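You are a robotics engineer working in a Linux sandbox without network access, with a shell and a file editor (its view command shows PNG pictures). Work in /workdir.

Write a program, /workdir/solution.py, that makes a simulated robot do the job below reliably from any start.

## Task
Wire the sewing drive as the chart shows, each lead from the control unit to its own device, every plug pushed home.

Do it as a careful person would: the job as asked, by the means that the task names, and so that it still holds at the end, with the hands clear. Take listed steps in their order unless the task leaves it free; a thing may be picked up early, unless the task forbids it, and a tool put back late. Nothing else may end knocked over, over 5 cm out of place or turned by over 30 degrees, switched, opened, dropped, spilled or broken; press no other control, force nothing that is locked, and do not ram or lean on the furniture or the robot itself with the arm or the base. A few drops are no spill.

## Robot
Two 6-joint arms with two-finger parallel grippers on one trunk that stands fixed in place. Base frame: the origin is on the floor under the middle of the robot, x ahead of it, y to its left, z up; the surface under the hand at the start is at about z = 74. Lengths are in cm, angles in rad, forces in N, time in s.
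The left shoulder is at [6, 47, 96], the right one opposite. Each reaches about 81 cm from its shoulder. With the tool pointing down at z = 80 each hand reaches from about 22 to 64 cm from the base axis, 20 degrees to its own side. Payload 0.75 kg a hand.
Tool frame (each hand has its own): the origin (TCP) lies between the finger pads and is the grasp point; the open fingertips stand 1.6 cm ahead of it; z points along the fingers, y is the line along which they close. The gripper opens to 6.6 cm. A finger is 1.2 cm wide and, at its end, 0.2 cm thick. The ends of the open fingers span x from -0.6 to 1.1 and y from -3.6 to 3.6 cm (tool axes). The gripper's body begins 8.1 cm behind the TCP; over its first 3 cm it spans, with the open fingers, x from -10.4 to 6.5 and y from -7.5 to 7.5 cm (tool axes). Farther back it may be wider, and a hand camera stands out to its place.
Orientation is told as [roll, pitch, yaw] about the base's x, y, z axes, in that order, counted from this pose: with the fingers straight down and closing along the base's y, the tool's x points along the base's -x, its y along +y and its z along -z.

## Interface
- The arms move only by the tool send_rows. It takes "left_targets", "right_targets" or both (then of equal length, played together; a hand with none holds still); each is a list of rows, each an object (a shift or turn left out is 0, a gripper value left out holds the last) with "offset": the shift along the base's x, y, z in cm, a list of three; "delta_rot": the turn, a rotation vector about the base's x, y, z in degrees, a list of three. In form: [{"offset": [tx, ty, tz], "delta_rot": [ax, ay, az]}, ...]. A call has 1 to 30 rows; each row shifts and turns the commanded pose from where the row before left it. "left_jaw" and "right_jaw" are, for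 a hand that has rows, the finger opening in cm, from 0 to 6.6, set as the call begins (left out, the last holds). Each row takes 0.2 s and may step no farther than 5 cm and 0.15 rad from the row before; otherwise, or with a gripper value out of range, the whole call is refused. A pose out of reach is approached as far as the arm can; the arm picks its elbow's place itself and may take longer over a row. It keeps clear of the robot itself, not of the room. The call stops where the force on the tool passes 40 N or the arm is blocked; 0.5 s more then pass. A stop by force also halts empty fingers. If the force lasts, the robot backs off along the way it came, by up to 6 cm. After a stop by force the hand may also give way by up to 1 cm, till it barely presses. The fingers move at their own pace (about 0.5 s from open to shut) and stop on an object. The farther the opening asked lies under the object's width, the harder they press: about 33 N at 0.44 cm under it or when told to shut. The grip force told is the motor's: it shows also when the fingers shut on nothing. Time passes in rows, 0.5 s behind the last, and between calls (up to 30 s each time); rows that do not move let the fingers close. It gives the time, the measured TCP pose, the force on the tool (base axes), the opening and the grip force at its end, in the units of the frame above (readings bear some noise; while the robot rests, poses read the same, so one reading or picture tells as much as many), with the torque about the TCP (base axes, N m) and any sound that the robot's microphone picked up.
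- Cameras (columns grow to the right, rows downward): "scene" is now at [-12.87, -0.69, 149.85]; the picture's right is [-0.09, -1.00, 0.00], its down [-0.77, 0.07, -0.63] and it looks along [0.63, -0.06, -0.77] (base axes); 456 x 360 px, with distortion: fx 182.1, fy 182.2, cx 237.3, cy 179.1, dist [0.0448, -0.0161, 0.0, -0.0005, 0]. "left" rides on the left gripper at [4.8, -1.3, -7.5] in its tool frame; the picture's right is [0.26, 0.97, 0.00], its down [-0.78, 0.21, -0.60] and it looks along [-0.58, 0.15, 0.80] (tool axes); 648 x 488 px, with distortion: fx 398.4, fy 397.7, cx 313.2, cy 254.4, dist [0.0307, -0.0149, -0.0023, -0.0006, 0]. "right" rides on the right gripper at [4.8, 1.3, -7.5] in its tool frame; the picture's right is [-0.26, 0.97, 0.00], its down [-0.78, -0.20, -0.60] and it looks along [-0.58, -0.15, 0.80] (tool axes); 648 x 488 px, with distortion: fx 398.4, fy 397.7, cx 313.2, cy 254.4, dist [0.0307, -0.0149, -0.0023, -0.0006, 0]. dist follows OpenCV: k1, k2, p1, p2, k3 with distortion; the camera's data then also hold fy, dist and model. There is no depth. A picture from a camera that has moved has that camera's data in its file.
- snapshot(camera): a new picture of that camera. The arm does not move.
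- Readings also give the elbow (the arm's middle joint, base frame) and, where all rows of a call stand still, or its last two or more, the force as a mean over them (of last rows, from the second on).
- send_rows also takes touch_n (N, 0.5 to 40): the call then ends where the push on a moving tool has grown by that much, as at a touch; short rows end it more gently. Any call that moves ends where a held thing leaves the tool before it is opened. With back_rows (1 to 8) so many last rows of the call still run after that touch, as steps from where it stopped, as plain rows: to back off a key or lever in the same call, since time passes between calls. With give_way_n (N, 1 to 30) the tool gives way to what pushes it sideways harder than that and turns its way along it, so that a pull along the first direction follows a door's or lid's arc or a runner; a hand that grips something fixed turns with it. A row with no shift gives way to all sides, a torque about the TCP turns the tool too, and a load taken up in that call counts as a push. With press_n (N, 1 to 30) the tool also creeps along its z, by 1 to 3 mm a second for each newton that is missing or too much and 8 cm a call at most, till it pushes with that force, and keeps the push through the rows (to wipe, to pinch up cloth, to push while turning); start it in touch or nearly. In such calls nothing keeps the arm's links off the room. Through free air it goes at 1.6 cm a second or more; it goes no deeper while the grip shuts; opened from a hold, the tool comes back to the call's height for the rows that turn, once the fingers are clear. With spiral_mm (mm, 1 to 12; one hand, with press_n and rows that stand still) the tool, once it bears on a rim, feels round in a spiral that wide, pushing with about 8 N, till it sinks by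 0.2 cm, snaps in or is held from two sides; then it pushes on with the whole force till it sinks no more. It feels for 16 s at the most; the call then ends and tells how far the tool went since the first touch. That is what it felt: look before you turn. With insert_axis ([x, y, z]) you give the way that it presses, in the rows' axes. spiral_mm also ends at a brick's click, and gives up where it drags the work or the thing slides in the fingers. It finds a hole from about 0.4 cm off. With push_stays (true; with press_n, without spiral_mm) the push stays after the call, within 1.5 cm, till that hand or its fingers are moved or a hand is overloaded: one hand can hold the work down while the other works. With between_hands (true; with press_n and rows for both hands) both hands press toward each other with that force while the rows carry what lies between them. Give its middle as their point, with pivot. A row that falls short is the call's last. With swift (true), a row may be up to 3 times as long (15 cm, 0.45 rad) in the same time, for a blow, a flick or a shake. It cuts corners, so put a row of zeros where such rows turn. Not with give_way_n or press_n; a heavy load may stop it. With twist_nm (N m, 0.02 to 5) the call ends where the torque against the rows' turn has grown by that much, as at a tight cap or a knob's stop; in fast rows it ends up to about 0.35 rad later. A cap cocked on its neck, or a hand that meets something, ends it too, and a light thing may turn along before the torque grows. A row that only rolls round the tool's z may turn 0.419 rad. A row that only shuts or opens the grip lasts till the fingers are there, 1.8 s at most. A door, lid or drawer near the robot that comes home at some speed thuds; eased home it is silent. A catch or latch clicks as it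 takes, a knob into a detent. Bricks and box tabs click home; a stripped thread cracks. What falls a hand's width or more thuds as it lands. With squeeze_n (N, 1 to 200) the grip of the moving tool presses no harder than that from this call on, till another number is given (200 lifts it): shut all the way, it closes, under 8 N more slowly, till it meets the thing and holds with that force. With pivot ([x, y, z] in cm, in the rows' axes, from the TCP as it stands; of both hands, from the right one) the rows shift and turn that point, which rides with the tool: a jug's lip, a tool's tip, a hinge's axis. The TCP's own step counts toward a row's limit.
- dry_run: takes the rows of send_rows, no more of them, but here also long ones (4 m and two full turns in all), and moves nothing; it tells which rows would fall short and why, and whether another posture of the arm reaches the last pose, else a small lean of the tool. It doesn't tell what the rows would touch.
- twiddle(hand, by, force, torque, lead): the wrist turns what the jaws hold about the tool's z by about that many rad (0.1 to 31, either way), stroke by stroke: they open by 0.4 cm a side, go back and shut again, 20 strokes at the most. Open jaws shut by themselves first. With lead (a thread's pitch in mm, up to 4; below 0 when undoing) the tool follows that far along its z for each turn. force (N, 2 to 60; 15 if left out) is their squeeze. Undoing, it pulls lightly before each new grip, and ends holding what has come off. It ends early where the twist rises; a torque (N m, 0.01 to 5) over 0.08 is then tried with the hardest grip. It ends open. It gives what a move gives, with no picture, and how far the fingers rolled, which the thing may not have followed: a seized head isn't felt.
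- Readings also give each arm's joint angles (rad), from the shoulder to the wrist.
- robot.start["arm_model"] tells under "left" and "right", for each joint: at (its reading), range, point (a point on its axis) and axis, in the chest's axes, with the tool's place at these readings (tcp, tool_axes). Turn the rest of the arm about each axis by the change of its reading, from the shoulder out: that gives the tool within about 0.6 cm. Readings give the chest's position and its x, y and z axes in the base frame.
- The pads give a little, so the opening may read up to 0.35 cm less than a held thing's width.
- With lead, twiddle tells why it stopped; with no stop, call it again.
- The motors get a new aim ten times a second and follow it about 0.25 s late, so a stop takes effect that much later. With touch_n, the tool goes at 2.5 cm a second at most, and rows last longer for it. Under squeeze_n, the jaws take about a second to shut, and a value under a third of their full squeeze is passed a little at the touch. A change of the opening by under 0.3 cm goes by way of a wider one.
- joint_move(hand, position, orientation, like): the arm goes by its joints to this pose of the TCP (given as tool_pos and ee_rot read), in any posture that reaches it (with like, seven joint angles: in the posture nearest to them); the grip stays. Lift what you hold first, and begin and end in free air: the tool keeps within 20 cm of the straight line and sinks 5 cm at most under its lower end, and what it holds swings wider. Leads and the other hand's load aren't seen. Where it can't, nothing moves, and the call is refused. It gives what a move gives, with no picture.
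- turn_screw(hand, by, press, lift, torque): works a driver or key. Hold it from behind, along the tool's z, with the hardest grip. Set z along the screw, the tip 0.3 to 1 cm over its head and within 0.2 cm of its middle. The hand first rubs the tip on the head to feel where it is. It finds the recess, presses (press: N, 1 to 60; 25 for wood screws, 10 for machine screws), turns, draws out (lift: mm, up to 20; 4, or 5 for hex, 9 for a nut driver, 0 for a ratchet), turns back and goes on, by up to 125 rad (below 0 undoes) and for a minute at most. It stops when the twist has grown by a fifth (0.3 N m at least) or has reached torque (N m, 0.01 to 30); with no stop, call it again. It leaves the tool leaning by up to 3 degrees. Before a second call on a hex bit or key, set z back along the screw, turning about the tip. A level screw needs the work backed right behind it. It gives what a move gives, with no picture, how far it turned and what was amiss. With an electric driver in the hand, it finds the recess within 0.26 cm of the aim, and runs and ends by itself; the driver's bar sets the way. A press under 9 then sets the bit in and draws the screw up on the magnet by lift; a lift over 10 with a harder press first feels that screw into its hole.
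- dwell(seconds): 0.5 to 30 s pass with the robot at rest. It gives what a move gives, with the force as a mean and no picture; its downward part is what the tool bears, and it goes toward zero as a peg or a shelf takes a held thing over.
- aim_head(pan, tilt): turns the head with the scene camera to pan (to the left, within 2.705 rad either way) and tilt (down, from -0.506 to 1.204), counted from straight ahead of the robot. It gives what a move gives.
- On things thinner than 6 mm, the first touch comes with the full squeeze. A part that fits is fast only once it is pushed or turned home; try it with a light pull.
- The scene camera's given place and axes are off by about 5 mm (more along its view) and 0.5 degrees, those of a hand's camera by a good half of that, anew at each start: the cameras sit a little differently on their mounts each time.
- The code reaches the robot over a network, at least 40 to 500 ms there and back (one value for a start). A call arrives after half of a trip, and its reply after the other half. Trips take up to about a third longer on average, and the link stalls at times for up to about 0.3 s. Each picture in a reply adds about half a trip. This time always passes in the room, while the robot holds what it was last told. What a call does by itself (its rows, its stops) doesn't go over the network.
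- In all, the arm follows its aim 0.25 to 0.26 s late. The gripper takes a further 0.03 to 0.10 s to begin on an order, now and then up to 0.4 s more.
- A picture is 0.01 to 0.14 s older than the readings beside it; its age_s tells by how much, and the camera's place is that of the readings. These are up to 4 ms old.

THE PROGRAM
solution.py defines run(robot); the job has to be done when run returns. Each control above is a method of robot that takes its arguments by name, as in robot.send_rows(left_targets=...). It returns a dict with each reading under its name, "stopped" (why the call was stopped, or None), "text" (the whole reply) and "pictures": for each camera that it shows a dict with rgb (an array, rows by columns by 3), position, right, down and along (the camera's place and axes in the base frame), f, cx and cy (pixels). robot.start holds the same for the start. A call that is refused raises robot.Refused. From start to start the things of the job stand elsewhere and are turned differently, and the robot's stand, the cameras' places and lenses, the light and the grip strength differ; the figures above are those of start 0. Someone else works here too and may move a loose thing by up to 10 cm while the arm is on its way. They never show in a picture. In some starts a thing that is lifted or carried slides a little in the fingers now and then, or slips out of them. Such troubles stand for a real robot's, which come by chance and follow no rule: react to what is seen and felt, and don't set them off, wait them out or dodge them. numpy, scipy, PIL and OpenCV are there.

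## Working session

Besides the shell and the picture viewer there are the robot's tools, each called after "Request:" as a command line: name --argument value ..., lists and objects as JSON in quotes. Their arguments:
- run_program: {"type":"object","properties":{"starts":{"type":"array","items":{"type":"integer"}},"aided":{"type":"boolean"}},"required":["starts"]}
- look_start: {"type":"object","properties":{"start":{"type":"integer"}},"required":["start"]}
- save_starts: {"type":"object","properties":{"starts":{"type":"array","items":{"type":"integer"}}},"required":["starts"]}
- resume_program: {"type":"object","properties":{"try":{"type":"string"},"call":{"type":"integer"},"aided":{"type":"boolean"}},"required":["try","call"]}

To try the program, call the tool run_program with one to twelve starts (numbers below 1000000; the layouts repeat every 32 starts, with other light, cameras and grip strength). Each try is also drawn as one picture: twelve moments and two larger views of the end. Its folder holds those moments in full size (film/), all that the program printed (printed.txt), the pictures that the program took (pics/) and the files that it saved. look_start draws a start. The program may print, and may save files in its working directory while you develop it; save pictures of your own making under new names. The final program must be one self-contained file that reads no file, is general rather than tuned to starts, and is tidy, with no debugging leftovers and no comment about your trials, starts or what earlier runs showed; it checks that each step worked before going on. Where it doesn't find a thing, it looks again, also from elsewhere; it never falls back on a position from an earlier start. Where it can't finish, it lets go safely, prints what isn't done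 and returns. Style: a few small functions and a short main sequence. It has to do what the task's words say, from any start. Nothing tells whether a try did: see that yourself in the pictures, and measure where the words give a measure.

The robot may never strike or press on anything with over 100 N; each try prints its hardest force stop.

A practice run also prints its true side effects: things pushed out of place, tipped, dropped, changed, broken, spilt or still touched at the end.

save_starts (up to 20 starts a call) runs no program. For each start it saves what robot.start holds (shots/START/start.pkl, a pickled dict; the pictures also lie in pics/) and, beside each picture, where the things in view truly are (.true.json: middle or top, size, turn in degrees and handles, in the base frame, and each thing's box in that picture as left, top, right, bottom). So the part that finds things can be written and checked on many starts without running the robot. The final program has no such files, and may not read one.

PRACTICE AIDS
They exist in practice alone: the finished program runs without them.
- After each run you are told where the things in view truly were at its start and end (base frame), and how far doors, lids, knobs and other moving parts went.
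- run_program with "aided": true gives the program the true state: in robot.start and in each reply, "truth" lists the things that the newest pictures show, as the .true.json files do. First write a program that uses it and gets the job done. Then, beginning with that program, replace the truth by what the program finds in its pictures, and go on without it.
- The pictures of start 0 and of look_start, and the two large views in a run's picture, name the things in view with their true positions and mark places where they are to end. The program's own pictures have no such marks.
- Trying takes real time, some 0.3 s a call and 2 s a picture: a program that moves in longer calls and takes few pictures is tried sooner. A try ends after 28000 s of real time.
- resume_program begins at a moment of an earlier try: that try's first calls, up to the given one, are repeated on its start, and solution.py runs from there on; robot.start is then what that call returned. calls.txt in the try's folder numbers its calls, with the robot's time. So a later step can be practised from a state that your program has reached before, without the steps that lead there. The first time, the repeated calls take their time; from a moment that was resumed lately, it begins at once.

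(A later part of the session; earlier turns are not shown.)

```bash
cd /workdir && cat src/g_work.py
```

```text
# ---------------------------------------------------------------- getting about and looking

# Poses for first looks at the drive, for the left arm: x, y, z and yaw, pitch, roll in degrees.
FIRST_LOOKS = [(-23, 12, 17, -28, 8, 0), (-25, 10, 21, -15, 20, 0), (-13, 13, 9, -25, 20, 0),
               (-16, 17, 14, 40, 10, 10), (-10, 30, 9, 0, 5, -10), (-16, 38, 16, -55, 0, 0)]
CHART_LOOKS = [(-20, 6, 22, -15, 35, 0), (-16, 14, 26, -35, 45, 0), (-24, 0, 28, 0, 40, 0)]
SLACK = 0.28   # a plug that looks farther out of its socket than this has not latched


class Workplace:
    def __init__(self, robot):
        self.arms = [Arm(robot, name) for name in ("left", "right")]
        self.leads, self.parked = {}, set()
        self.table = Table(self.leads)
        self.planner = Planner(self.arms, self.table)
        self.chart_votes = np.zeros((len(CIRCUITS), len(COLOURS)))
        self.ajar = None   # a plug that sticks in its socket but is not home, and that socket
        self.doubted = []   # the sockets that have failed a closing check

    def travel(self, arm, goal, opening=None, load=NO_LOAD):
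        """Takes the hand to goal, with the other hand out of the way."""
        for other in self.arms:
            if other is not arm:
                self.park(other)
        self.parked.discard(arm)
        self.route(arm, goal, opening, load)

    def route(self, arm, goal, opening=None, load=NO_LOAD):
        """Goes up, across and down, by the first route that is clear."""
        start, routes = arm.tool(), []
        stride, heights = (2.0, (11, 14, 19)) if len(load) else (4.0, (13, 10, 17, 8))
        width = arm.opening if opening is None else opening
        floor = min(0.8, *[clearance(T, width, self.leads, load) for T in (start, goal)]) - 0.15
        for back, righting, height in product((0, 5, 10), (0, 0.6), heights):
            up, over = [nudged(T, np.r_[max(0, height - T[2, 3]) * Z, righting * np.cross(Z, T[:3, 2])]) for T in (start, goal)]
            away, back_in = [shifted(T, -min(back, max(0, T[0, 3] + 22)) * X) for T in (up, over)]
            stops = [start, up, away, back_in, over, goal]
            path = [T for leg in zip(stops, stops[1:], (2, stride, stride, stride, 1.5)) for T in arm.swing(*leg)]
            path = [T for T, before in zip(path, [start] + path) if np.abs(gap(T, before)).max() > 1e-3] or [goal]
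            harm = max(floor - min(clearance(T, width, self.leads, load) for T in path), 0)
            routes.append((harm + np.maximum(-0.1 - arm.room(np.array(path)), 0).sum(), path))
            if routes[-1][0] == 0:
                break
        note('      route', len(routes), min(r[0] for r in routes)) if len(routes) > 17 else None
        arm.follow(min(routes, key=lambda r: r[0])[1], opening=opening)

    def park(self, arm):
        if arm not in self.parked:
            self.route(arm, tool_pose((-22, arm.base()[1, 3] + 44 * arm.side, 22)))
            self.parked.add(arm)

    def look_at_drive(self, arm, x, y, z, yaw, pitch, roll):
        goal = tool_pose((x, y * arm.side, z), *np.radians([yaw * arm.side, pitch, roll * arm.side]))
        if not arm.sightings:
            goal[:3, 3] = min(x, -22), goal[1, 3], max(z, 17)
        while arm.room(goal) < 0.1 and abs(goal[1, 3]) < 45:
            goal = shifted(goal, (-0.5, 2 * arm.side, 0))
        self.travel(arm, goal)
        view = arm.look()
        if arm.sightings and view.shares and not self.chart_is_read():
            self.read_chart(view)

    def get_bearings(self, arm):
        """Calibrates an arm on the drive, and reads the chart on the way."""
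        for look in FIRST_LOOKS * 2:
            if len(arm.sightings) < len(FIRST_LOOKS):
                self.look_at_drive(arm, *look)
        if len(arm.sightings) < 3:
            raise Trouble(f"the {arm.name} camera does not find the drive")

    def read_chart(self, view):
        """Finds the chart, which stands loose, and counts the colours that its rows show."""
        sighting = locate_camera(CHART_EDGES, view, np.diag([3.1, 4, 0.3, 0.02, 0.02, 0.04]) ** 2)
        note('chart at', sighting and gap(sighting[0], view.camera) * [1, 1, 1, 57, 57, 57])
        if sighting and abs(sighting[0][2, 3] - view.camera[2, 3]) < 1:
            spots = [[(0, u + du, v + dv) for u, du, dv in product(CHART_PLUGS, (-0.6, 0, 0.6), (-0.3, 0.3))] for v in CHART_ROWS]
            pixels, shown = view.project(apply(CHART, spots), sighting[0])
            self.chart_votes += np.array([(view.sample(view.shares[c], pixels) * shown).sum(1) for c in COLOURS]).T

    def chart_is_read(self):
        return (self.chart_votes[linear_sum_assignment(-self.chart_votes)] > 3).sum() >= len(CIRCUITS) - 1

    def assign_leads(self):
        for arm, look in product(self.arms, CHART_LOOKS):
            if not self.chart_is_read():
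                self.look_at_drive(arm, *look)
        if not self.chart_is_read():
            raise Trouble("the chart cannot be read")
        rows, columns = linear_sum_assignment(-self.chart_votes)
        note('chart', self.chart_votes[rows, columns], [COLOURS[c] for c in columns])
        self.leads.update({COLOURS[c]: Lead(COLOURS[c], CIRCUITS[r]) for r, c in zip(rows, columns)})

    def look_down(self, place, height=18.0, yaw=0.0, rather=None, asides=(0, 4, 8, 14)):
        """A picture of a place from as steeply above as an arm can get; None if neither gets there."""
        def awkwardness(option):
            arm, pitch, aside = option
            return pitch + 0.04 * aside + 0.3 * (arm is not (rather or self.arms[int(place[1] < arm.base()[1, 3])]))

        for arm, pitch, aside in sorted(product(self.arms, np.radians([-22, -12, 0, 12, 22]), asides), key=awkwardness):
            goal = tool_pose((0, 0, height), yaw, pitch)
            camera = goal @ arm.mount()
            ray = camera[:3, 2] - 0.12 * camera[:3, 1]
            goal = shifted(goal, np.r_[place[:2], 0] - camera[:3, 3] + ray * camera[2, 3] / ray[2] + aside * arm.side * Y)
            if arm.room(goal) > 0.03 and clearance(goal, OPEN, self.leads) > 1:
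                self.travel(arm, goal, OPEN)
                return arm.look()
        return None

    def look_at_table(self, place, height=18.0, yaw=0.0, rather=None):
        view = self.look_down(place, height, yaw, rather)
        if view:
            self.table.update(view)

    def search(self, leads, near):
        """Looks over the table, from near outward and then from closer, till these leads' plugs are accounted for."""
        middle = self.arms[0].base()[1, 3]
        high = [((-13, middle + y), 21, 0) for y in (-44, -27, -9, 9, 27, 44)]
        low = [((x, y), 13, yaw) for y in np.arange(-48, 49, 12) for x, yaw in ((-6, 0), (-20, 0.6 * np.sign(y)))]
        for stations in (high, low):
            for place, height, yaw in sorted(stations, key=lambda s: np.linalg.norm(np.subtract(s[0], near[:2]))):
                missing = [lead for lead in leads if len(self.table.loose(lead)) < len(lead.empty_sockets())]
                if any(stations is high or self.table.shows_cable(lead, place) for lead in missing):
                    self.look_at_table(place, height, yaw)

    def job_on_table(self):
        """The next job, for a plug and a spot that have been seen since anything was last moved."""
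        searched = False
        for _ in range(10):
            job = self.planner.next_job()
            unseen = [T for T in (job.spot, job.landing) if T is not None and covered(self.table.seen, T, (-2, 2), (0, 2)) < 8]
            if job is NO_JOB:
                if searched:
                    break
                self.table.plugs, searched = [], True
                self.search(self.planner.begun() or self.leads.values(), self.arms[0].tool()[:3, 3])
            elif not self.table.is_fresh(job.grasp.plug):
                plug = job.grasp.plug
                self.look_at_table(plug.pose[:3, 3], rather=job.grasp.arm)
                self.table.forget(plug)
                self.search([self.leads[plug.colour]], plug.pose[:3, 3])
            elif unseen and not searched:
                self.look_at_table(unseen[0][:3, 3], rather=job.grasp.arm)
            else:
                break
        return job

    def choose_job(self):
        """First a plug that is ajar; a lead whose second plug can't be got at is begun afresh."""
        job, self.ajar = self.planner.job_for_ajar(*self.ajar) if self.ajar else NO_JOB, None
        if job.cost < HOPELESS:
            return job
        job = self.job_on_table()
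        for lead in self.planner.begun():
            if job.cost + 3 * lead.setbacks > HOPELESS:
                y = lead.home.pop()
                afresh = self.planner.job_afresh(lead, y)
                if afresh is not NO_JOB:
                    lead.setbacks = 0
                    return afresh
                lead.home.add(y)
        return job

    def inspect(self, lead, y, view, slack):
        """Notes whether a socket's plug is home within this slack, ajar or missing; in doubt it looks again."""
        home, found, outs = home_pose(y), [], []
        for yaw in (None, 0.0, 0.5 * np.sign(y + 0.1), -0.3 * np.sign(y + 0.1)):
            view = view if yaw is None else self.look_down((-1, y), 14, yaw, asides=(0, 4))
            seen = view and plug_in_socket(view, lead, y)
            if seen:
                found.append(seen)
                outs.append(home[0, 3] - seen.pose[0, 3] + max(0, np.linalg.norm(seen.pose[1:3, 0]) - 0.12) * 5)
            if len(found) > 1 or (found and outs[0] < 0.6 * slack):
                break
        if found and np.mean(outs) < slack:
            lead.home.add(y)
        else:
            lead.home.discard(y)
            self.ajar = (found[-1], y) if found else None
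        return view

    def heard_a_pop(self):
        heard = any(arm.popped for arm in self.arms)
        for arm in self.arms:
            arm.popped = False
        return heard

    def all_still_home(self):
        view = None
        for y, lead in sorted((y, lead) for lead in self.leads.values() for y in lead.home):
            view = self.inspect(lead, y, view, SLACK + 0.1 * self.doubted.count(y))
            if y not in lead.home:
                self.doubted.append(y)
                return False
        return True

    def undone(self):
        return [f"the {lead.colour} lead is not in the {lead.place_name(y)}"
                for lead in self.leads.values() for y in lead.empty_sockets()]


# ---------------------------------------------------------------- handling a plug

SLIDES = [(x, 0, z, 0, pitch, 0) for x, z, pitch in
          [(0.6, 0, 0), (-0.6, 0, 0), (0, -0.5, 0), (0, 0.5, 0), (0, 0, 0.3), (0, 0, -0.3), (-1.2, 0, 0), (1.2, 0, 0)]]
# Shifts along y and z with which a socket is tried.
AIMS = [(0, 0), (0, 0), (0, 0.17), (0, -0.17), (0.17, 0), (-0.17, 0)]


class Errand:
    """One job under way. hold is the tool's pose in the frame of the plug between the fingers."""

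    def __init__(self, place, job):
        self.place, self.job, self.arm = place, job, job.grasp.arm
        self.lead = place.leads[job.grasp.plug.colour]
        self.colour, self.shape = self.lead.colour, self.lead.shape
        self.hold = job.grasp.hold
        _, y, z = job.grasp.plug.pose[:3, 3]
        # The socket in which the plug's tip sticks, if any.
        self.socket = min(self.lead.sockets, key=lambda s: abs(s - y)) if z > SOCKET_Z - 0.7 else None
        self.lifted = self.latched = False
        self.spots = []   # where plugs were laid down

    def perform(self):
        job = self.job
        lying = self.hover()
        if lying is None:
            return
        self.pick_up(lying)
        if self.socket is None:
            self.draw_out()
        else:
            self.check_hold()
            if job.landing is None and job.spot is None and self.push_home(home_pose(self.socket)):
                return self.let_go()
            self.pull_out(home_pose(self.socket))
        self.lifted = True
        if job.landing is not None:
            self.hoist()
        if job.socket is None:
            return self.put_down(job.spot)
        way = way_into(self.arm, self.lead, job.socket, self.hold, self.place.leads, 0.0)
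        self.seat(way[1]) if way else self.put_down()

    def plug(self):
        return self.arm.tool() @ inverse(self.hold)

    def sight_plug(self, view):
        """The plug under the open fingers, seen from close by."""
        plug, shape, slides = self.job.grasp.plug, self.shape, [(0,) * 6] + SLIDES[:2]
        seen = fit_plug(view, self.colour, shape, plug.pose, (0.4, 0.4, 0.12, 0.08, 0.05, 0.15), slides)
        if seen.score < 0.75 and self.socket is None:   # its cable may prop it up or hold it on its edge
            rolls, ground = [0] if shape.round else [0, np.pi / 4, -np.pi / 4, np.pi / 2], upright(plug.pose)
            ground[2, 3] = 0.1
            ways = [ground @ pose((axis_height(shape, roll) + abs(tilt)) * Z, turn(tilt * Y)) @ leaning(roll)
                    for roll, tilt in product(rolls, (0, 0.4, -0.4))]
            fits = [fit_plug(view, self.colour, shape, way, (0.5, 0.45, 0.4, 0.2, 0.2, 0.2), slides) for way in ways]
            note('propped', seen.score, np.array([f.score for f in fits]))
            seen = max(fits + [seen], key=lambda fit: fit.score + 0.1 * (fit is seen))
        note('hover fit', seen.score, gap(seen.pose, plug.pose) * [1, 1, 1, 57, 57, 57], 'roll %d' % np.degrees(roll_of(seen.pose, shape)), truth_gap(seen))
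        if seen.score < 0.35:
            raise Trouble(f"the {self.colour} plug is no longer where it was seen")
        return seen

    def hover(self):
        """Brings the fingers over the plug and tells its pose; None if it lies so that the job has to be planned anew."""
        arm, grasp, shape = self.arm, self.job.grasp, self.shape
        over = upright(grasp.plug.pose) @ leaning(grasp.lean) @ pose((2.8 + abs(grasp.lean)) * Z) @ self.hold
        self.place.travel(arm, over if self.socket is None else shifted(over, -3 * X), grasp.opening)
        if self.socket is not None:
            arm.go(over, 0.8)
        view = arm.look()
        seen = self.sight_plug(view)
        roll = roll_of(seen.pose, shape)
        lying = shifted(seen.pose, max(axis_height(shape, roll) - seen.pose[2, 3], -0.15) * Z)
        backward = self.socket is None and is_reversed(view, seen)
        self.lead.bent = lying if abs(roll) > 0.5 else self.lead.bent
        if backward or abs(np.sin(roll - roll_of(grasp.plug.pose, shape))) > 0.3:
            self.place.table.trust(Plug(self.colour, lying @ pose(axes=turn(np.pi * backward * Z)), 1.0))
            note('TROUBLE replan', 'reversed' if backward else 'rolled')
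            return None
        return lying

    def pick_up(self, lying):
        arm, grasp, shape = self.arm, self.job.grasp, self.shape
        frame = upright(lying) @ leaning(grasp.lean)
        goal = frame @ self.hold
        arm.go(shifted(goal, 1.3 * frame[:3, 2]))
        arm.glide(shifted(goal, 1.3 * frame[:3, 2]), goal, 0.45)
        note('down', gap(arm.tool(), goal) * [1, 1, 1, 57, 57, 57])
        arm.grip(0)
        note('width', arm.opening)
        if not -0.4 < arm.opening - grasp.opening + 2 * FINGER_GAP < (0.15 if shape.round or grasp.tipping else 0.0):
            raise Trouble(f"the fingers did not close squarely on the {self.colour} plug alone")
        reached = inverse(frame) @ arm.tool()
        self.hold = nudged(reached, -gap(reached, self.hold) * [0, 1, 0, 1, 0, 1])

    def draw_out(self):
        """Slides the plug back from under a cable that crosses it."""
        arm, length = self.arm, BODY_END + self.shape.tip - self.job.grasp.along + 2.5
        for distance in (length, length - 2) if self.job.grasp.crossed else ():
            goal = shifted(arm.tool(), 0.4 * Z - distance * self.plug()[:3, 0])
            if arm.room(goal) > -0.02 and clearance(goal, arm.opening, self.place.leads) > 0.2:
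                return arm.go(goal, 0.8)

    def check_hold(self):
        """Sees how the plug sits between the fingers now."""
        view, expected = self.arm.look(), self.plug()
        seen = fit_plug(view, self.colour, self.shape, expected, (0.15, 0.06, 0.1, 0.02, 0.05, 0.02))
        if seen.score < 0.7 or apart(seen.pose, expected) > 0.25:
            slid = fit_plug(view, self.colour, self.shape, expected, (0.8, 0.06, 0.6, 0.02, 0.3, 0.02), [(0,) * 6] + SLIDES)
            seen = slid if slid.score > seen.score + 0.05 else seen
        note('hold fit', view.located, seen.score, gap(inverse(expected) @ seen.pose, np.eye(4)) * [1, 1, 1, 57, 57, 57], truth_gap(seen), self.arm.opening)
        if seen.score < 0.3:
            raise Trouble(f"the {self.colour} plug is not seen between the fingers as it should be")
        self.hold = inverse(seen.pose) @ self.arm.tool()

    def check_grip(self):
        if not self.arm.holds():
            raise Trouble(f"the {self.colour} plug has slipped out of the fingers")

    def carry(self, tool):
        self.place.travel(self.arm, tool, load=apply(inverse(self.hold), np.concatenate(whole(self.shape))))
        self.check_grip()

    def hoist(self):
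        """Lifts the whole lead out from among the others and lays its other plug down on top of them."""
        arm, spot, here = self.arm, self.job.landing, self.plug()[:3, 3]
        here[0] = np.clip(here[0], -17, -11)
        for start in np.linspace(here, spot[:3, 3], 6):
            way = way_to_hoist(arm, self.shape, self.hold, bool(self.job.grasp.tipping), start, spot)
            if arm.room(way).min() > 0.05:
                break
        self.place.table.lose(self.lead)
        note('hoist', [brief(T) + ' pitch %d' % np.degrees(np.arccos(-T[2, 2])) for T in way], arm.room(way))
        self.carry(way[0])
        note(peek('up', self))
        for tool in way[1:]:
            arm.ease(tool)
            self.check_grip()
        note(peek('on', self))
        self.place.table.plugs.append(Plug(self.colour, spot, 0.0))
        self.lead.landings.append(spot)
        self.lead.tippings, self.lead.bent = [], None
        self.spots.append(spot)

    def let_go(self):
        """Opens just enough, then draws the fingers away along themselves and upward."""
        arm, opening = self.arm, min(OPEN, max(self.arm.opening, 1.3) + 1.0)
        for _ in range(3):
            arm.grip(opening)
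            if arm.opening > opening - 0.25:
                break
        tool = arm.tool()
        arm.go(shifted(tool, 1.5 * Z - 3 * tool[:3, 2]), 1.0)

    def put_down(self, spot=None):
        spot = self.place.planner.refuge(self.job.grasp, self.plug()) if spot is None else spot
        note('put down', brief(spot))
        goal = way_down(spot, self.job.grasp)
        if apart(spot, self.plug()) > 2:
            self.carry(shifted(goal, 1.5 * Z))
        else:
            self.arm.go(shifted(self.arm.tool(), 0.6 * Z))
        self.arm.go(goal, 0.8)
        self.let_go()
        self.spots.append(spot)
        if self.job.grasp.tipping:
            self.lead.tippings.append(self.job.grasp.tipping)
            self.lead.bent = spot

    def seat(self, roll):
        """Brings the plug to its socket and pushes it home."""
        def before(distance):
            return shifted(home, -(self.shape.tip + distance) * X) @ self.hold

        arm, y = self.arm, self.job.socket
        home = home_pose(y, roll)
        self.carry(shifted(before(4.5), 3 * Z))
        self.check_hold()
        for dy, dz in AIMS:
            if not way_into(arm, self.lead, y, self.hold, self.place.leads, 0.0, [roll]):
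                raise Trouble(f"the {self.colour} plug sits too awkwardly in the fingers")
            home = shifted(home_pose(y, roll), (0, dy, dz))
            arm.go(before(4.2))
            arm.go(before(2.2), 0.7)
            self.check_hold()
            arm.follow([before(1.7)], learning=0.7)
            arm.glide(before(1.7), before(0.5), 0.3)
            arm.glide(before(0.5), before(0.14), 0.18)
            note('at rim', gap(arm.tool(), before(0.14)) * [1, 1, 1, 57, 57, 57], 'room', arm.room(arm.tool()), arm.force)
            self.socket = y
            if self.push_home(home):
                return self.let_go()
            self.pull_out(home)
        raise Trouble(f"the {self.colour} plug does not go into the {self.lead.place_name(y)}")

    def drive(self, home, way):
        """Pushes the plug in (way 1) or pulls it out (way -1), harder only while it rests.

        True once it has snapped in or stands firm at its full depth. A stop undoes that, since the robot then backs off.
        """
        arm, force, stops, off = self.arm, 2.0, 0, gap(self.plug(), home)
        for _ in range(60):
            depth = off[0] + self.shape.tip
            aim = nudged(home, off * np.r_[1, [0.5 * (depth > 0.5)] * 5])
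            stopped = arm.push(shifted(aim, way * (0.08 + 0.25 * ramp(force, 6, 2)) * X) @ self.hold, way * force)
            moved, off = way * (self.plug()[0, 3] - aim[0, 3]), gap(self.plug(), home)
            note('  push' if way > 0 else '  pull', force, off * [1, 1, 1, 57, 57, 57], arm.force, stopped and 'stopped', 'snap' in arm.reply['text'])
            self.latched = way > 0 and not stopped and ("snap" in arm.reply["text"] or (force > 13 and -0.15 < off[0] < 0.25))
            force = max(2.0, force + (-3 if stopped else np.clip(2.5 - 25 * moved, -3, 2.5)))
            stops += bool(stopped)
            through = off[0] > 0.6 if way > 0 else off[0] < -self.shape.tip - 0.2
            if self.latched or through or stops > 1 or force > (24 if depth > 0.2 else 11) or np.hypot(*off[1:3]) > 0.7:
                break
        arm.relax()
        return self.latched

    def push_home(self, home):
        """True if the plug is felt to latch, or is seen to be all the way in after the push has failed."""
        if not self.drive(home, 1):
            self.check_hold()
            self.latched = self.plug()[0, 3] - home[0, 3] > -0.12
        return self.latched

    def pull_out(self, home):
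        self.drive(home, -1)
        if self.plug()[0, 3] - home[0, 3] > 0.4 - self.shape.tip:
            raise Trouble(f"the {self.colour} plug does not come out of its socket")
        self.arm.go(shifted(home, -(self.shape.tip + 2) * X) @ self.hold, 0.7)
        self.socket, self.arm.popped = None, False

    def give_up(self):
        """Lays down what the hand may still hold, and lifts the hand away."""
        for _ in range(2):
            self.arm.relax()
            if self.arm.holds() and self.lifted and self.socket is None:
                try:
                    return self.put_down()
                except Trouble as trouble:
                    print(trouble)
        self.let_go()


# ---------------------------------------------------------------- the job

def carry_out(place, job):
    errand, table, plug = Errand(place, job), place.table, job.grasp.plug
    note('JOB', errand.arm.name, plug.colour, 'cost %.1f grasp %.1f' % (job.cost, job.grasp.cost), job.grasp.along, 'pitch %d' % np.degrees(job.grasp.pitch), 'back' * job.grasp.backward, 'lean %.1f' % job.grasp.lean, 'tip %.1f' % job.grasp.tipping if job.grasp.tipping else '', 'crossed' * int(job.grasp.crossed), 'from', brief(plug.pose), 'roll %d' % np.degrees(roll_of(plug.pose, errand.shape)) if roll_of(plug.pose, errand.shape) else '', 'spot', job.spot is not None and brief(job.spot), 'landing', job.landing is not None and brief(job.landing), 'to', job.socket)
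    table.forget(plug)
    table.disturb()
    try:
        errand.perform()
    except Trouble as trouble:
        print(trouble)
        note('TROUBLE', trouble)
        place.planner.failed.append(job.grasp)
        errand.give_up()
    if errand.lifted:
        table.cables[plug.colour][:] = False
    if errand.socket is not None:
        place.inspect(errand.lead, errand.socket, errand.arm.look(), SLACK + 0.05 if errand.latched else -np.inf)
    seated = errand.socket in errand.lead.home
    errand.lead.setbacks = 0 if seated else errand.lead.setbacks + (1 if errand.lifted else 0.6)
    place.planner.in_hand = errand.lead if errand.lifted else place.planner.in_hand
    note('HOME', plug.colour, job.socket, peek('done', errand)) if seated else None
    if errand.lead.empty_sockets() and not place.ajar:
        for near in errand.spots[::-1] or [errand.arm.tool()]:
            place.look_at_table(near[:3, 3])
        place.search([errand.lead], near[:3, 3])


def survey(place):
    """Finds the drive, reads the chart and looks for the leads."""
    for arm in place.arms:
        place.get_bearings(arm)
    place.assign_leads()
    place.search(place.leads.values(), place.arms[1].tool()[:3, 3])
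    return True


def do_next_job(place):
    """True once there is nothing more that can be done."""
    if (place.heard_a_pop() or not place.undone()) and place.all_still_home() and not place.undone():
        return True
    job = place.choose_job()
    return job is NO_JOB or carry_out(place, job)


def clear_hands(place):
    for arm in place.arms:
        place.park(arm)
    return True


def persist(step, place, times):
    """Repeats a step till it tells that it is through."""
    for _ in range(times):
        try:
            if step(place):
                return True
        except Trouble as trouble:
            print(trouble)
            note('TROUBLE outside', trouble)
    return False


def run(robot):
    cv2.setNumThreads(1)
    place = Workplace(robot)
    if persist(survey, place, 3):
        persist(do_next_job, place, 70)
    persist(clear_hands, place, 3)
    note(peek('end', None))
    print("\n".join(place.undone()) or ("all plugs are home" if place.leads else "nothing is wired"))
```

```bash
cd /workdir && cat src/f_plan.py
```

```text
# ---------------------------------------------------------------- choosing what to do

# A grasp pinches a plug that far along it; hold is the tool's pose in the plug's frame. The hand leans round the
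# plug's axis by lean as it takes it. A plug that lies on its side is tipped toward lying flat as it is let go.
# A plain grasp serves for plugging in; crossed tells of a cable over the plug ahead of the fingers.
Grasp = namedtuple("Grasp", "cost arm plug along pitch backward hold lean tipping opening plain crossed")
# A job takes a plug to a socket or to a spot on the table. With a landing, the whole lead is first
# hoisted clear of the others, and its other plug is laid down there.
Job = namedtuple("Job", "cost grasp socket spot landing")
NO_JOB = Job(np.inf, None, None, None, None)
PITCHES = np.radians([-30, -15, 0, 10, 20, 28, 35, 40])
ROLLS = np.radians([0, -12, 12, -22, 22, -32, 32])
ALONGS = {-0.1: 0.0, -0.55: 0.3, 0.35: 0.8, -0.95: 1.0, 0.9: 1.5, -2.35: 3.0, 3.0: 3.0}   # with their costs
FINGER_GAP = 0.55
THIN = 0.35   # half the width of a plug's boot or tip
CABLE_LENGTH = 42.0
HANG = 47.0   # a lead that hangs from this height clears the table, but for its plug's tip
TOW, TRAIL = 8.0, 24.0   # how far its other plug is towed when it is laid down, and how far behind the hand
DETOUR = 7.0   # the cost of putting a plug down on the way
HOPELESS = 25.0
NO_LOAD = np.zeros((0, 3))


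def clearance(tool, opening, leads, load=NO_LOAD):
    """The least distance of the hand and its load from what stands on the bench and from plugs that are home."""
    finger = FINGER_POINTS + opening / 2 * Y
    body = apply(tool, HAND)
    points = np.r_[body, apply(tool, np.r_[finger, finger * [1, -1, 1], load])]
    seated = [((-3.6, y - lead.shape.half_width, SOCKET_Z - 0.7), (0, y + lead.shape.half_width, SOCKET_Z + 0.7))
              for lead in leads.values() for y in lead.home]
    boxes = np.array(FIXTURES + seated, float)
    boxes = boxes[((boxes[:, 0] < points.max(0) + 2) & (boxes[:, 1] > points.min(0) - 2)).all(1)]
    near = points[points[:, 0] > -6, None]
    outside = np.maximum(np.maximum(boxes[:, 0] - near, near - boxes[:, 1]), 0)
    return min(np.sqrt((outside ** 2).sum(-1).min(initial=4.0)), body[:, 2].min() - 1.2, points[:, 2].min() + 0.4)


def pinch(along, pitch, backward, reach):
    """The tool's pose in a level plug's frame, its fingers ending just short of that far under the plug's axis."""
    height = 0.17 + 1.65 * np.cos(pitch) + 0.62 * abs(np.sin(pitch)) - reach
    return pose(along * X) @ tool_pose((height * np.tan(pitch) * (1 if backward else -1), 0, height), np.pi * backward, pitch)


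def leaning(lean):
    return pose(axes=turn(lean * X))


def ways_to_lean(lead, frame, roll, on_body):
    """Ways to take a plug that is rolled like this: lean, tipping and their cost.

    The closing fingers square up a body that is a little askew. Next to the drive, the hand may lean away from it.
    """
    side = np.sign(roll) * (abs(roll) > np.pi / 4)
    askew = roll - side * np.pi / 2
    lean = np.clip(askew - np.clip(askew, -0.2, 0.2), -0.45, 0.45)
    aways = np.sign(frame[0, 1]) * np.array([0, 0.22, 0.44] if frame[0, 3] > -7 else [0])
    tippings = {way: 4 * max(way * -askew, 0) + sum(2 + 4 * (way == old) for old in lead.tippings if lead.home)
                for way in (0.8, -0.8)}
    return [(lean + away, tipping, cost + 6 * abs(away) + 3 * abs(lean))
            for away, (tipping, cost) in product(aways, tippings.items() if side else [(0.0, 0)])
            if lead.shape.round or not on_body or abs(lean + away - askew) < 0.35]


def ways_to_grasp(arm, plug, table, failed):
    """Grasps on the body, the boot or the tip."""
    lead, frame, (cables, others) = table.leads[plug.colour], upright(plug.pose), table.crowd(plug)
    shape, roll = lead.shape, roll_of(plug.pose, lead.shape)
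    tried = [g for g in failed if g.plug.colour == plug.colour and apart(g.plug.pose, plug.pose) < 2.5]
    for along in [a for a in ALONGS if a < BODY_END + shape.tip - 1]:
        crossed = covered(cables, frame, (along, BODY_END + shape.tip + 0.5), (0, shape.half_width + 0.5)) > 0.4
        for lean, tipping, cost in ways_to_lean(lead, frame, roll, abs(along) < BODY_END):
            inner = THIN if abs(along) > BODY_END else shape.half_height if tipping else shape.half_width
            reach = axis_height(shape, roll) - (inner + FINGER_GAP + 0.1) * abs(np.sin(lean))
            beside = (inner + 0.15, inner + FINGER_GAP + 0.5)
            cost += ALONGS[along] + 6 * covered(cables, frame, (along - 0.85, along + 0.85), beside) + 2 * crossed
            cost += 4 * covered(cables, frame, (along - 0.85, along + 0.85), (0, inner)) + 6 * ramp(plug.score, 0.7, 0.45)
            for pitch, backward in product(PITCHES, (False, True)) if reach > 0.3 else ():
                hold = pinch(along, pitch, backward, min(reach, shape.half_width if tipping else shape.half_height))
                room, overhang = arm.room(frame @ leaning(lean) @ hold), 2.2 * np.sin(pitch) * (1 if backward else -1)
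                if room > 0.02 and (along > -BODY_END or overhang < 0.1):
                    extra = 12 * covered(others, frame, (along - 0.8 + min(overhang, 0), along + 0.8 + max(overhang, 0)), beside)
                    extra += 4 * ramp(room, 0.3, 0) + 1.5 * abs(pitch - 0.4)
                    extra += sum(1 + 2 * (g.along == along) + (g.pitch == pitch) + (g.arm is arm) for g in tried)
                    plain = not (backward or tipping) and reach > 0.45 and pitch >= 0 and -1 < along < 0.5
                    yield Grasp(cost + extra, arm, plug, along, pitch, backward, hold, lean, tipping,
                                2 * (inner + FINGER_GAP), plain, crossed)


def way_into(arm, lead, y, hold, leads, margin, rolls=ROLLS):
    """The cost of seating a plug that is held like this, and its roll in the socket; None if it can't be done."""
    ways = []
    for roll in rolls if lead.shape.round else [0]:
        tool = home_pose(y, roll) @ hold
        room = arm.room(np.array([shifted(tool, (x, 0, z)) for x, z in product((0, -lead.shape.tip - 4.5), (0, 3))])).min()
        if room > margin - 0.1:
            ways.append((4 * ramp(room, 0.45, 0) + abs(roll), roll))
    stretch = lead.shape.tip * ramp(np.linalg.norm((apply(arm.base(), arm.shoulder) - y * Y)[:2]), 58, 72)
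    for cost, roll in sorted(ways):
        tool = home_pose(y, roll) @ hold
        if min(clearance(shifted(tool, up * Z), 2 * lead.shape.half_width + 0.6, leads) for up in (0, 3)) > 0.1 + margin:
            return cost + stretch, roll
    return None


def way_to_take(grasp, lying):
    return upright(lying) @ leaning(grasp.lean) @ grasp.hold


def way_down(spots, grasp):
    """The tool's poses for letting a plug go at these spots."""
    return spots @ pose((0.3 + abs(grasp.tipping)) * Z) @ leaning(grasp.tipping) @ grasp.hold


def way_to_hoist(arm, shape, hold, sideways, start, landing):
    """Three poses of the tool: a held plug's lead hangs over start, it hangs beyond the landing, its other plug lies there.

    A flat plug comes to lie flat if the held one's broad way lies across the landing.
    """
    facing = heading(landing) + np.pi / 2 * sideways
    yaws = [facing + np.pi, facing] + ([0, 0.5, -0.5, 1, -1] if shape.round else [])
    places = np.array([start, apply(landing, (BODY_END + shape.tip + TOW) * X), apply(landing, -TRAIL * X)])
    places[:, 2] = HANG + shape.tip, HANG + shape.tip, 27
    leans = np.array([[tool_pose((0, 0, 0), yaw, pitch) for pitch in np.radians(range(20, 96, 15))] for yaw in yaws])
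    tools = np.array([pose(place) @ leans for place in places]) @ pose(-apply(inverse(hold), -5 * X))
    room = np.minimum(arm.room(tools), 0.25)
    best = room.max(2).min(0).argmax()
    return tools[range(3), best, room[:, best].argmax(1)]


def landings_around(x, y, shape, margin):
    """Where a lead's other plug can be laid down, this far from the table's edge, while the held one goes to x, y.

    With them come their costs for lying so near that much of the cable is slack.
    """
    spots = np.array([pose((px, py, shape.half_height), turn((np.arctan2(py - y, px - x) + askew) * Z))
                      for px, py, askew in product((-19, -17, -14.5, -12, -10), range(-48, 49, 2), (0, 0.5, -0.5))
                      if 12 < np.hypot(px - x, py - y) < 34])
    ahead, behind_ = (spots[:, 0, 3] + length * spots[:, 0, 0] for length in (BODY_END + shape.tip + TOW, -TRAIL))
    spots = spots[(np.maximum(ahead, behind_) < -5) & (ahead > TABLE_EDGE_X + margin) & (behind_ > TABLE_EDGE_X + 2)]
    return spots, 4 * ramp(np.linalg.norm(spots[:, :2, 3] - (x, y), axis=1), 20, 12)


def winding(arm, plugs, backward, y):
    """In turns, the wrist's angle at these plugs less the angle through which a cable from socket y curves to them.

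    Where a move changes this, it twists the cable, which then coils up or rolls its plug over.
    """
    away = plugs[..., :3, 3] - apply(arm.base(), arm.shoulder)
    waist, curve = np.arctan2(away[..., 1], away[..., 0]), np.pi + 1.5 * np.arctan2(y - plugs[..., 1, 3], -plugs[..., 0, 3])
    return (waist + wrap(heading(plugs) + np.pi * backward - waist) - curve - wrap(heading(plugs) - curve)) / (2 * np.pi)


def burial(lead, plug):
    """The harm in finishing a lead while another's plug lies within its loop, the more the nearer to the drive."""
    half, (x, y) = np.ptp(lead.sockets) / 2, plug.pose[:2, 3]
    depth = np.sqrt(2 * (CABLE_LENGTH / np.pi) ** 2 - half ** 2)
    within = ramp(np.hypot(min(x + 4, 0) / depth, (y - np.mean(lead.sockets)) / (half + 1)), 1.3, 0.9)
    return within * (2 + 6 * ramp(x, -12, -5))


class Planner:
    """Finds the cheapest next job. Leads are wired one after the other, so that each lies over the earlier ones."""

    def __init__(self, arms, table):
        self.arms, self.table, self.leads = arms, table, table.leads
        self.failed, self.known = [], {}
        self.in_hand = None   # the lead that was moved last, and so lies on top

    def begun(self):
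        return [lead for lead in self.leads.values() if len(lead.home) == 1]

    def next_job(self):
        """A job for a plug on the table. What a lead costs after the grasp counts little, since that is due in any order."""
        self.known, best, least = {}, NO_JOB, np.inf
        for lead, delay in sorted(self.delays().items(), key=lambda item: item[1]):
            job = self.job_for(lead) if delay < least else NO_JOB
            if job is not NO_JOB and delay + 0.7 * job.grasp.cost + 0.3 * job.cost < least:
                best, least = job, delay + 0.7 * job.grasp.cost + 0.3 * job.cost
        return best

    def job_for(self, lead):
        """Straight into a socket, or else to a better spot. A plug with a bent cable goes first, lest it has to be landed."""
        best, choices = NO_JOB, []
        plugs = sorted(self.table.loose(lead), key=lambda plug: 0 if lead.bent is None else apart(plug.pose, lead.bent))
        for plug, reluctance in zip(plugs, (0, 0 if lead.bent is None else 14)):
            choices.append(self.grasps(plug, reluctance))
            best = self.direct_job(choices[-1], lead.empty_sockets(), not lead.home, best)
        for grasps in choices:
            best = self.staging_job(grasps, self.tipping_job(grasps, best) if lead.home else best)
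        return best

    def grasps_in_socket(self, plug):
        self.known = {}
        return [g for g in self.grasps(plug, 0) if g.plain and not g.lean and self.fits(g)]

    def job_for_ajar(self, plug, y):
        job = self.direct_job(self.grasps_in_socket(plug), [y], False, NO_JOB)
        return job._replace(cost=job.cost + 2 * self.leads[plug.colour].setbacks)

    def job_afresh(self, lead, y):
        """Pulls a lead's plug out of socket y, to hoist the lead by it or, if tipping has failed, by the other one."""
        grasps = self.grasps_in_socket(Plug(lead.colour, home_pose(y), 1.0))
        if grasps and lead.tippings:
            return Job(grasps[0].cost, grasps[0], None, self.refuge(grasps[0], home_pose(y)), None)
        return self.staging_job(grasps, self.direct_job(grasps, lead.sockets, True, NO_JOB))

    def delays(self):
        """The leads that may be taken next, each with the cost of doing so."""
        if self.begun():
            return dict.fromkeys(self.begun(), 0)
        leads = [lead for lead in self.leads.values() if not lead.home]
        harm = {(a, b): sum(burial(a, plug) for plug in self.table.loose(b)) for a, b in permutations(leads, 2)}
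        orders = {order: sum(harm[pair] for pair in combinations(order, 2)) for order in permutations(leads)}
        return {a: min(cost for order, cost in orders.items() if order[0] is a) + 8 * (a is not self.in_hand) + a.setbacks
                for a in leads}

    def grasps(self, plug, extra):
        return sorted((g._replace(cost=g.cost + extra) for arm in self.arms
                       for g in ways_to_grasp(arm, plug, self.table, self.failed)), key=lambda g: g.cost)

    def fits(self, grasp):
        return clearance(way_to_take(grasp, grasp.plug.pose), grasp.opening, self.leads) > (0.35 if grasp.plain else 0.2)

    def socket_cost(self, arm, lead, y, along, pitch):
        key = (arm, y, along, pitch)
            way = way_into(arm, lead, y, pinch(along, pitch, False, lead.shape.half_height), self.leads, 0.15)
            self.known[key] = way[0] if way else np.inf

    def onward_cost(self, lead, spots, sockets, hoist):
        """What it would cost to take a plug from each of these spots, or lying a little askew, to one of these sockets."""
        spots = np.array([spots @ pose(axes=turn(askew * Z)) for askew in (0, 0.5, -0.5)])
        costs = np.full(spots.shape[:-2], HOPELESS)
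        for arm, pitch in product(self.arms, PITCHES[2:]):
            entry = min(self.socket_cost(arm, lead, y, along, pitch) + ALONGS[along] for y in sockets for along in (-0.1, -0.55))
            if hoist and entry < HOPELESS:
                entry = min(self.socket_cost(arm, lead, y, -0.55, pitch) + self.landing_on_the_way(arm, lead, y)[0] for y in sockets)
            if entry < HOPELESS:
                room = arm.room(spots @ pinch(-0.1, pitch, False, lead.shape.half_height))
                costs = np.minimum(costs, entry + 4 * ramp(room, 0.35, 0.05) + 1.5 * abs(pitch - 0.4) + HOPELESS * (room < 0.05))
        return np.average(costs, axis=0, weights=(3, 1, 1))

    def crowd_cost(self, spots, shape, but, scatter):
        """What lies under and next to a plug that comes down at each of these spots, give or take the scatter."""
        crowd = cv2.GaussianBlur(np.maximum(*self.table.crowd(but)), (0, 0), sigmaX=1.6 * scatter / CELL, sigmaY=scatter / CELL)
        area = covered(crowd, spots, (-2.2, 2 + shape.tip), (0.2, 1), 0.4) + covered(crowd, spots, (-1.8, 1.8), (1, 2.6), 0.4)
        return area * (1.5 if shape.round else 2.0)

    def best_landing(self, arm, lead, spots, costs, sideways):
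        """The cheapest of these landings that the arm can serve, with its cost; ones that were used before cost more."""
        shape, best = lead.shape, (np.inf, None)
        costs = costs + self.crowd_cost(spots, shape, lead, 1.6) + 0.2 * np.maximum(np.abs(spots[:, 0, 3] + 14) - 3, 0)
        costs += sum(3 * ramp(np.linalg.norm(spots[:, :3, 3] - old[:3, 3], axis=1), 10, 4) for old in lead.landings)
        hold = pinch(-0.1, 0.4, False, shape.half_height)
        for cost, spot in zip(np.sort(costs), spots[np.argsort(costs)]):
            if cost < best[0]:
                room = arm.room(way_to_hoist(arm, shape, hold, sideways, spot[:3, 3], spot)).min()
                if room > 0.05 and cost + 3 * ramp(room, 0.25, 0.05) < best[0]:
                    best = (cost + 3 * ramp(room, 0.25, 0.05), spot)
        return best

    def landing_on_the_way(self, arm, lead, y):
        """The cost and the landing for a lead on the way to socket y; best on the side of its other socket."""
        if (arm, y) not in self.known:
            (spots, costs), other = landings_around(-9, y, lead.shape, 7.5), sum(lead.sockets) - y
            costs += np.minimum(self.onward_cost(lead, spots, [other], False), DETOUR + (2 if lead.shape.round else 13))
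            self.known[arm, y] = self.best_landing(arm, lead, spots, costs + 3 * ((spots[:, 1, 3] - y) * (other - y) < 0), False)
        return self.known[arm, y]

    def landing_behind(self, grasp, spot):
        """The cost and the landing for a lead whose held plug is put down at this spot."""
        lead = self.leads[grasp.plug.colour]
        spots, costs = landings_around(*spot[:2, 3], lead.shape, 10)
        return self.best_landing(grasp.arm, lead, spots, 2 * costs + 1 + spots[:, :3, 0] @ spot[:3, 0], bool(grasp.tipping))

    def direct_job(self, grasps, sockets, hoist, best):
        for g, y in product(grasps, sockets):
            lead, landing = self.leads[g.plug.colour], None
            if g.cost < best.cost and g.plain:
                cost = g.cost + self.socket_cost(g.arm, lead, y, g.along, g.pitch)
                if hoist and cost < best.cost:
                    extra, landing = self.landing_on_the_way(g.arm, lead, y)
                    cost += extra
                if cost < best.cost and self.fits(g):
                    best = Job(cost, g, y, None, landing)
        return best

    def spots_for(self, plug, ys, hoist):
        """Level poses on the table, and what each costs as a stop on this plug's way to a socket."""
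        lead = self.leads[plug.colour]
        spots = np.array([pose((x, y, lead.shape.half_height), turn(yaw * Z))
                          for x, y, yaw in product(np.arange(-18, -8, 1.5), ys, np.arange(12) * np.pi / 6)])
        cost = self.onward_cost(lead, spots, lead.empty_sockets(), not lead.home)
        cost += self.crowd_cost(spots, lead.shape, lead if hoist else plug, 0.4)
        if not hoist:
            ends = [p.pose for p in self.table.loose(lead) if p is not plug] + [shifted(home_pose(y), -5 * X) for y in lead.home]
            cable = spots[:, :3, 3] - (ends + [plug.pose @ pose(-15 * X)])[0][:3, 3]
            slack = CABLE_LENGTH - np.linalg.norm(cable, axis=1)
            cost += np.maximum(5 - slack, 0) + len(lead.home) * 0.06 * np.maximum(18 - slack, 0) ** 2
            cost += 1.5 * (1 - (spots[:, :3, 0] * unit(cable)).sum(1))
        return spots, cost + 0.03 * np.linalg.norm(spots[:, :3, 3] - plug.pose[:3, 3], axis=1)

    def twist_cost(self, grasp, spots):
        """For the turns that a begun lead is twisted by at each of these spots, and after going on from there."""
        lead = self.leads[grasp.plug.colour]
        if not lead.home:
            return 0
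        (first,), (y,) = lead.home, lead.empty_sockets()
        arm = min(self.arms, key=lambda arm: min(self.socket_cost(arm, lead, y, -0.55, pitch) for pitch in PITCHES[2:]))
        twist = winding(grasp.arm, spots, grasp.backward, first) - winding(grasp.arm, grasp.plug.pose, grasp.backward, first)
        return 2.5 * (np.abs(twist) + np.abs(twist + winding(arm, home_pose(y), False, first) - winding(arm, spots, False, first)))

    def best_spot(self, grasp, spots, costs, limit):
        """The cheapest spot under the limit at which a plug can be let go, with its cost."""
        tools = way_down(spots, grasp)
        costs = costs + self.twist_cost(grasp, spots) + 2 * HOPELESS * ramp(grasp.arm.room(tools), 0.15, 0.0)
        for k in np.argsort(costs)[:80]:
            if costs[k] < limit and clearance(tools[k], 3, self.leads) > 0.35:
                return costs[k], spots[k]
        return np.inf, None

    def tipping_job(self, grasps, best):
        """A job that tips a plug off its side where it lies."""
        grasps = [g for g in grasps if g.tipping]
        if grasps:
            lead = self.leads[grasps[0].plug.colour]
            spot = shifted(upright(grasps[0].plug.pose), -0.4 * Z)
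            onward = min(self.onward_cost(lead, spot[None], lead.empty_sockets(), False)[0], DETOUR + 2)
        for g in grasps:
            tool = way_down(spot, g)
            room = g.arm.room(np.array(line(way_to_take(g, g.plug.pose), tool, 1.0))).min()
            cost = g.cost + onward + 3 + 2 * HOPELESS * ramp(room, 0.12, 0.0)
            if cost < best.cost and self.fits(g) and clearance(tool, 3, self.leads) > 0.35:
                best = Job(cost, g._replace(crossed=False), None, spot, None)
        return best

    def staging_job(self, grasps, best):
        """A job that takes a plug to where the other arm or another grasp can go on with it."""
        postures = {}
        for g in grasps:
            posture = g.arm, g.pitch, g.backward, g.lean, g.tipping
            if g.cost + DETOUR < best.cost and posture not in postures and self.fits(g):
                postures[posture] = g
        if postures:
            plug, lead = grasps[0].plug, self.leads[grasps[0].plug.colour]
            spots, costs = self.spots_for(plug, self.arms[0].base()[1, 3] + np.arange(-24, 25, 2), not lead.home)
        for g in postures.values():
            cost, spot = self.best_spot(g, spots, g.cost + costs + DETOUR + 2 * lead.setbacks, best.cost)
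            extra, landing = (0, None) if lead.home or spot is None else self.landing_behind(g, spot)
            if cost + extra / 2 < best.cost:
                best = Job(cost + extra / 2, g, None, spot, landing)
        return best

    def refuge(self, grasp, held):
        """A spot near a held plug at which it can be let go."""
        spots, costs = self.spots_for(grasp.plug._replace(pose=held), np.clip(held[1, 3], -38, 38) + np.arange(-10, 11, 2), False)
        spot = self.best_spot(grasp, spots, costs, np.inf)[1]
        return spots[costs.argmin()] if spot is None else spot
```

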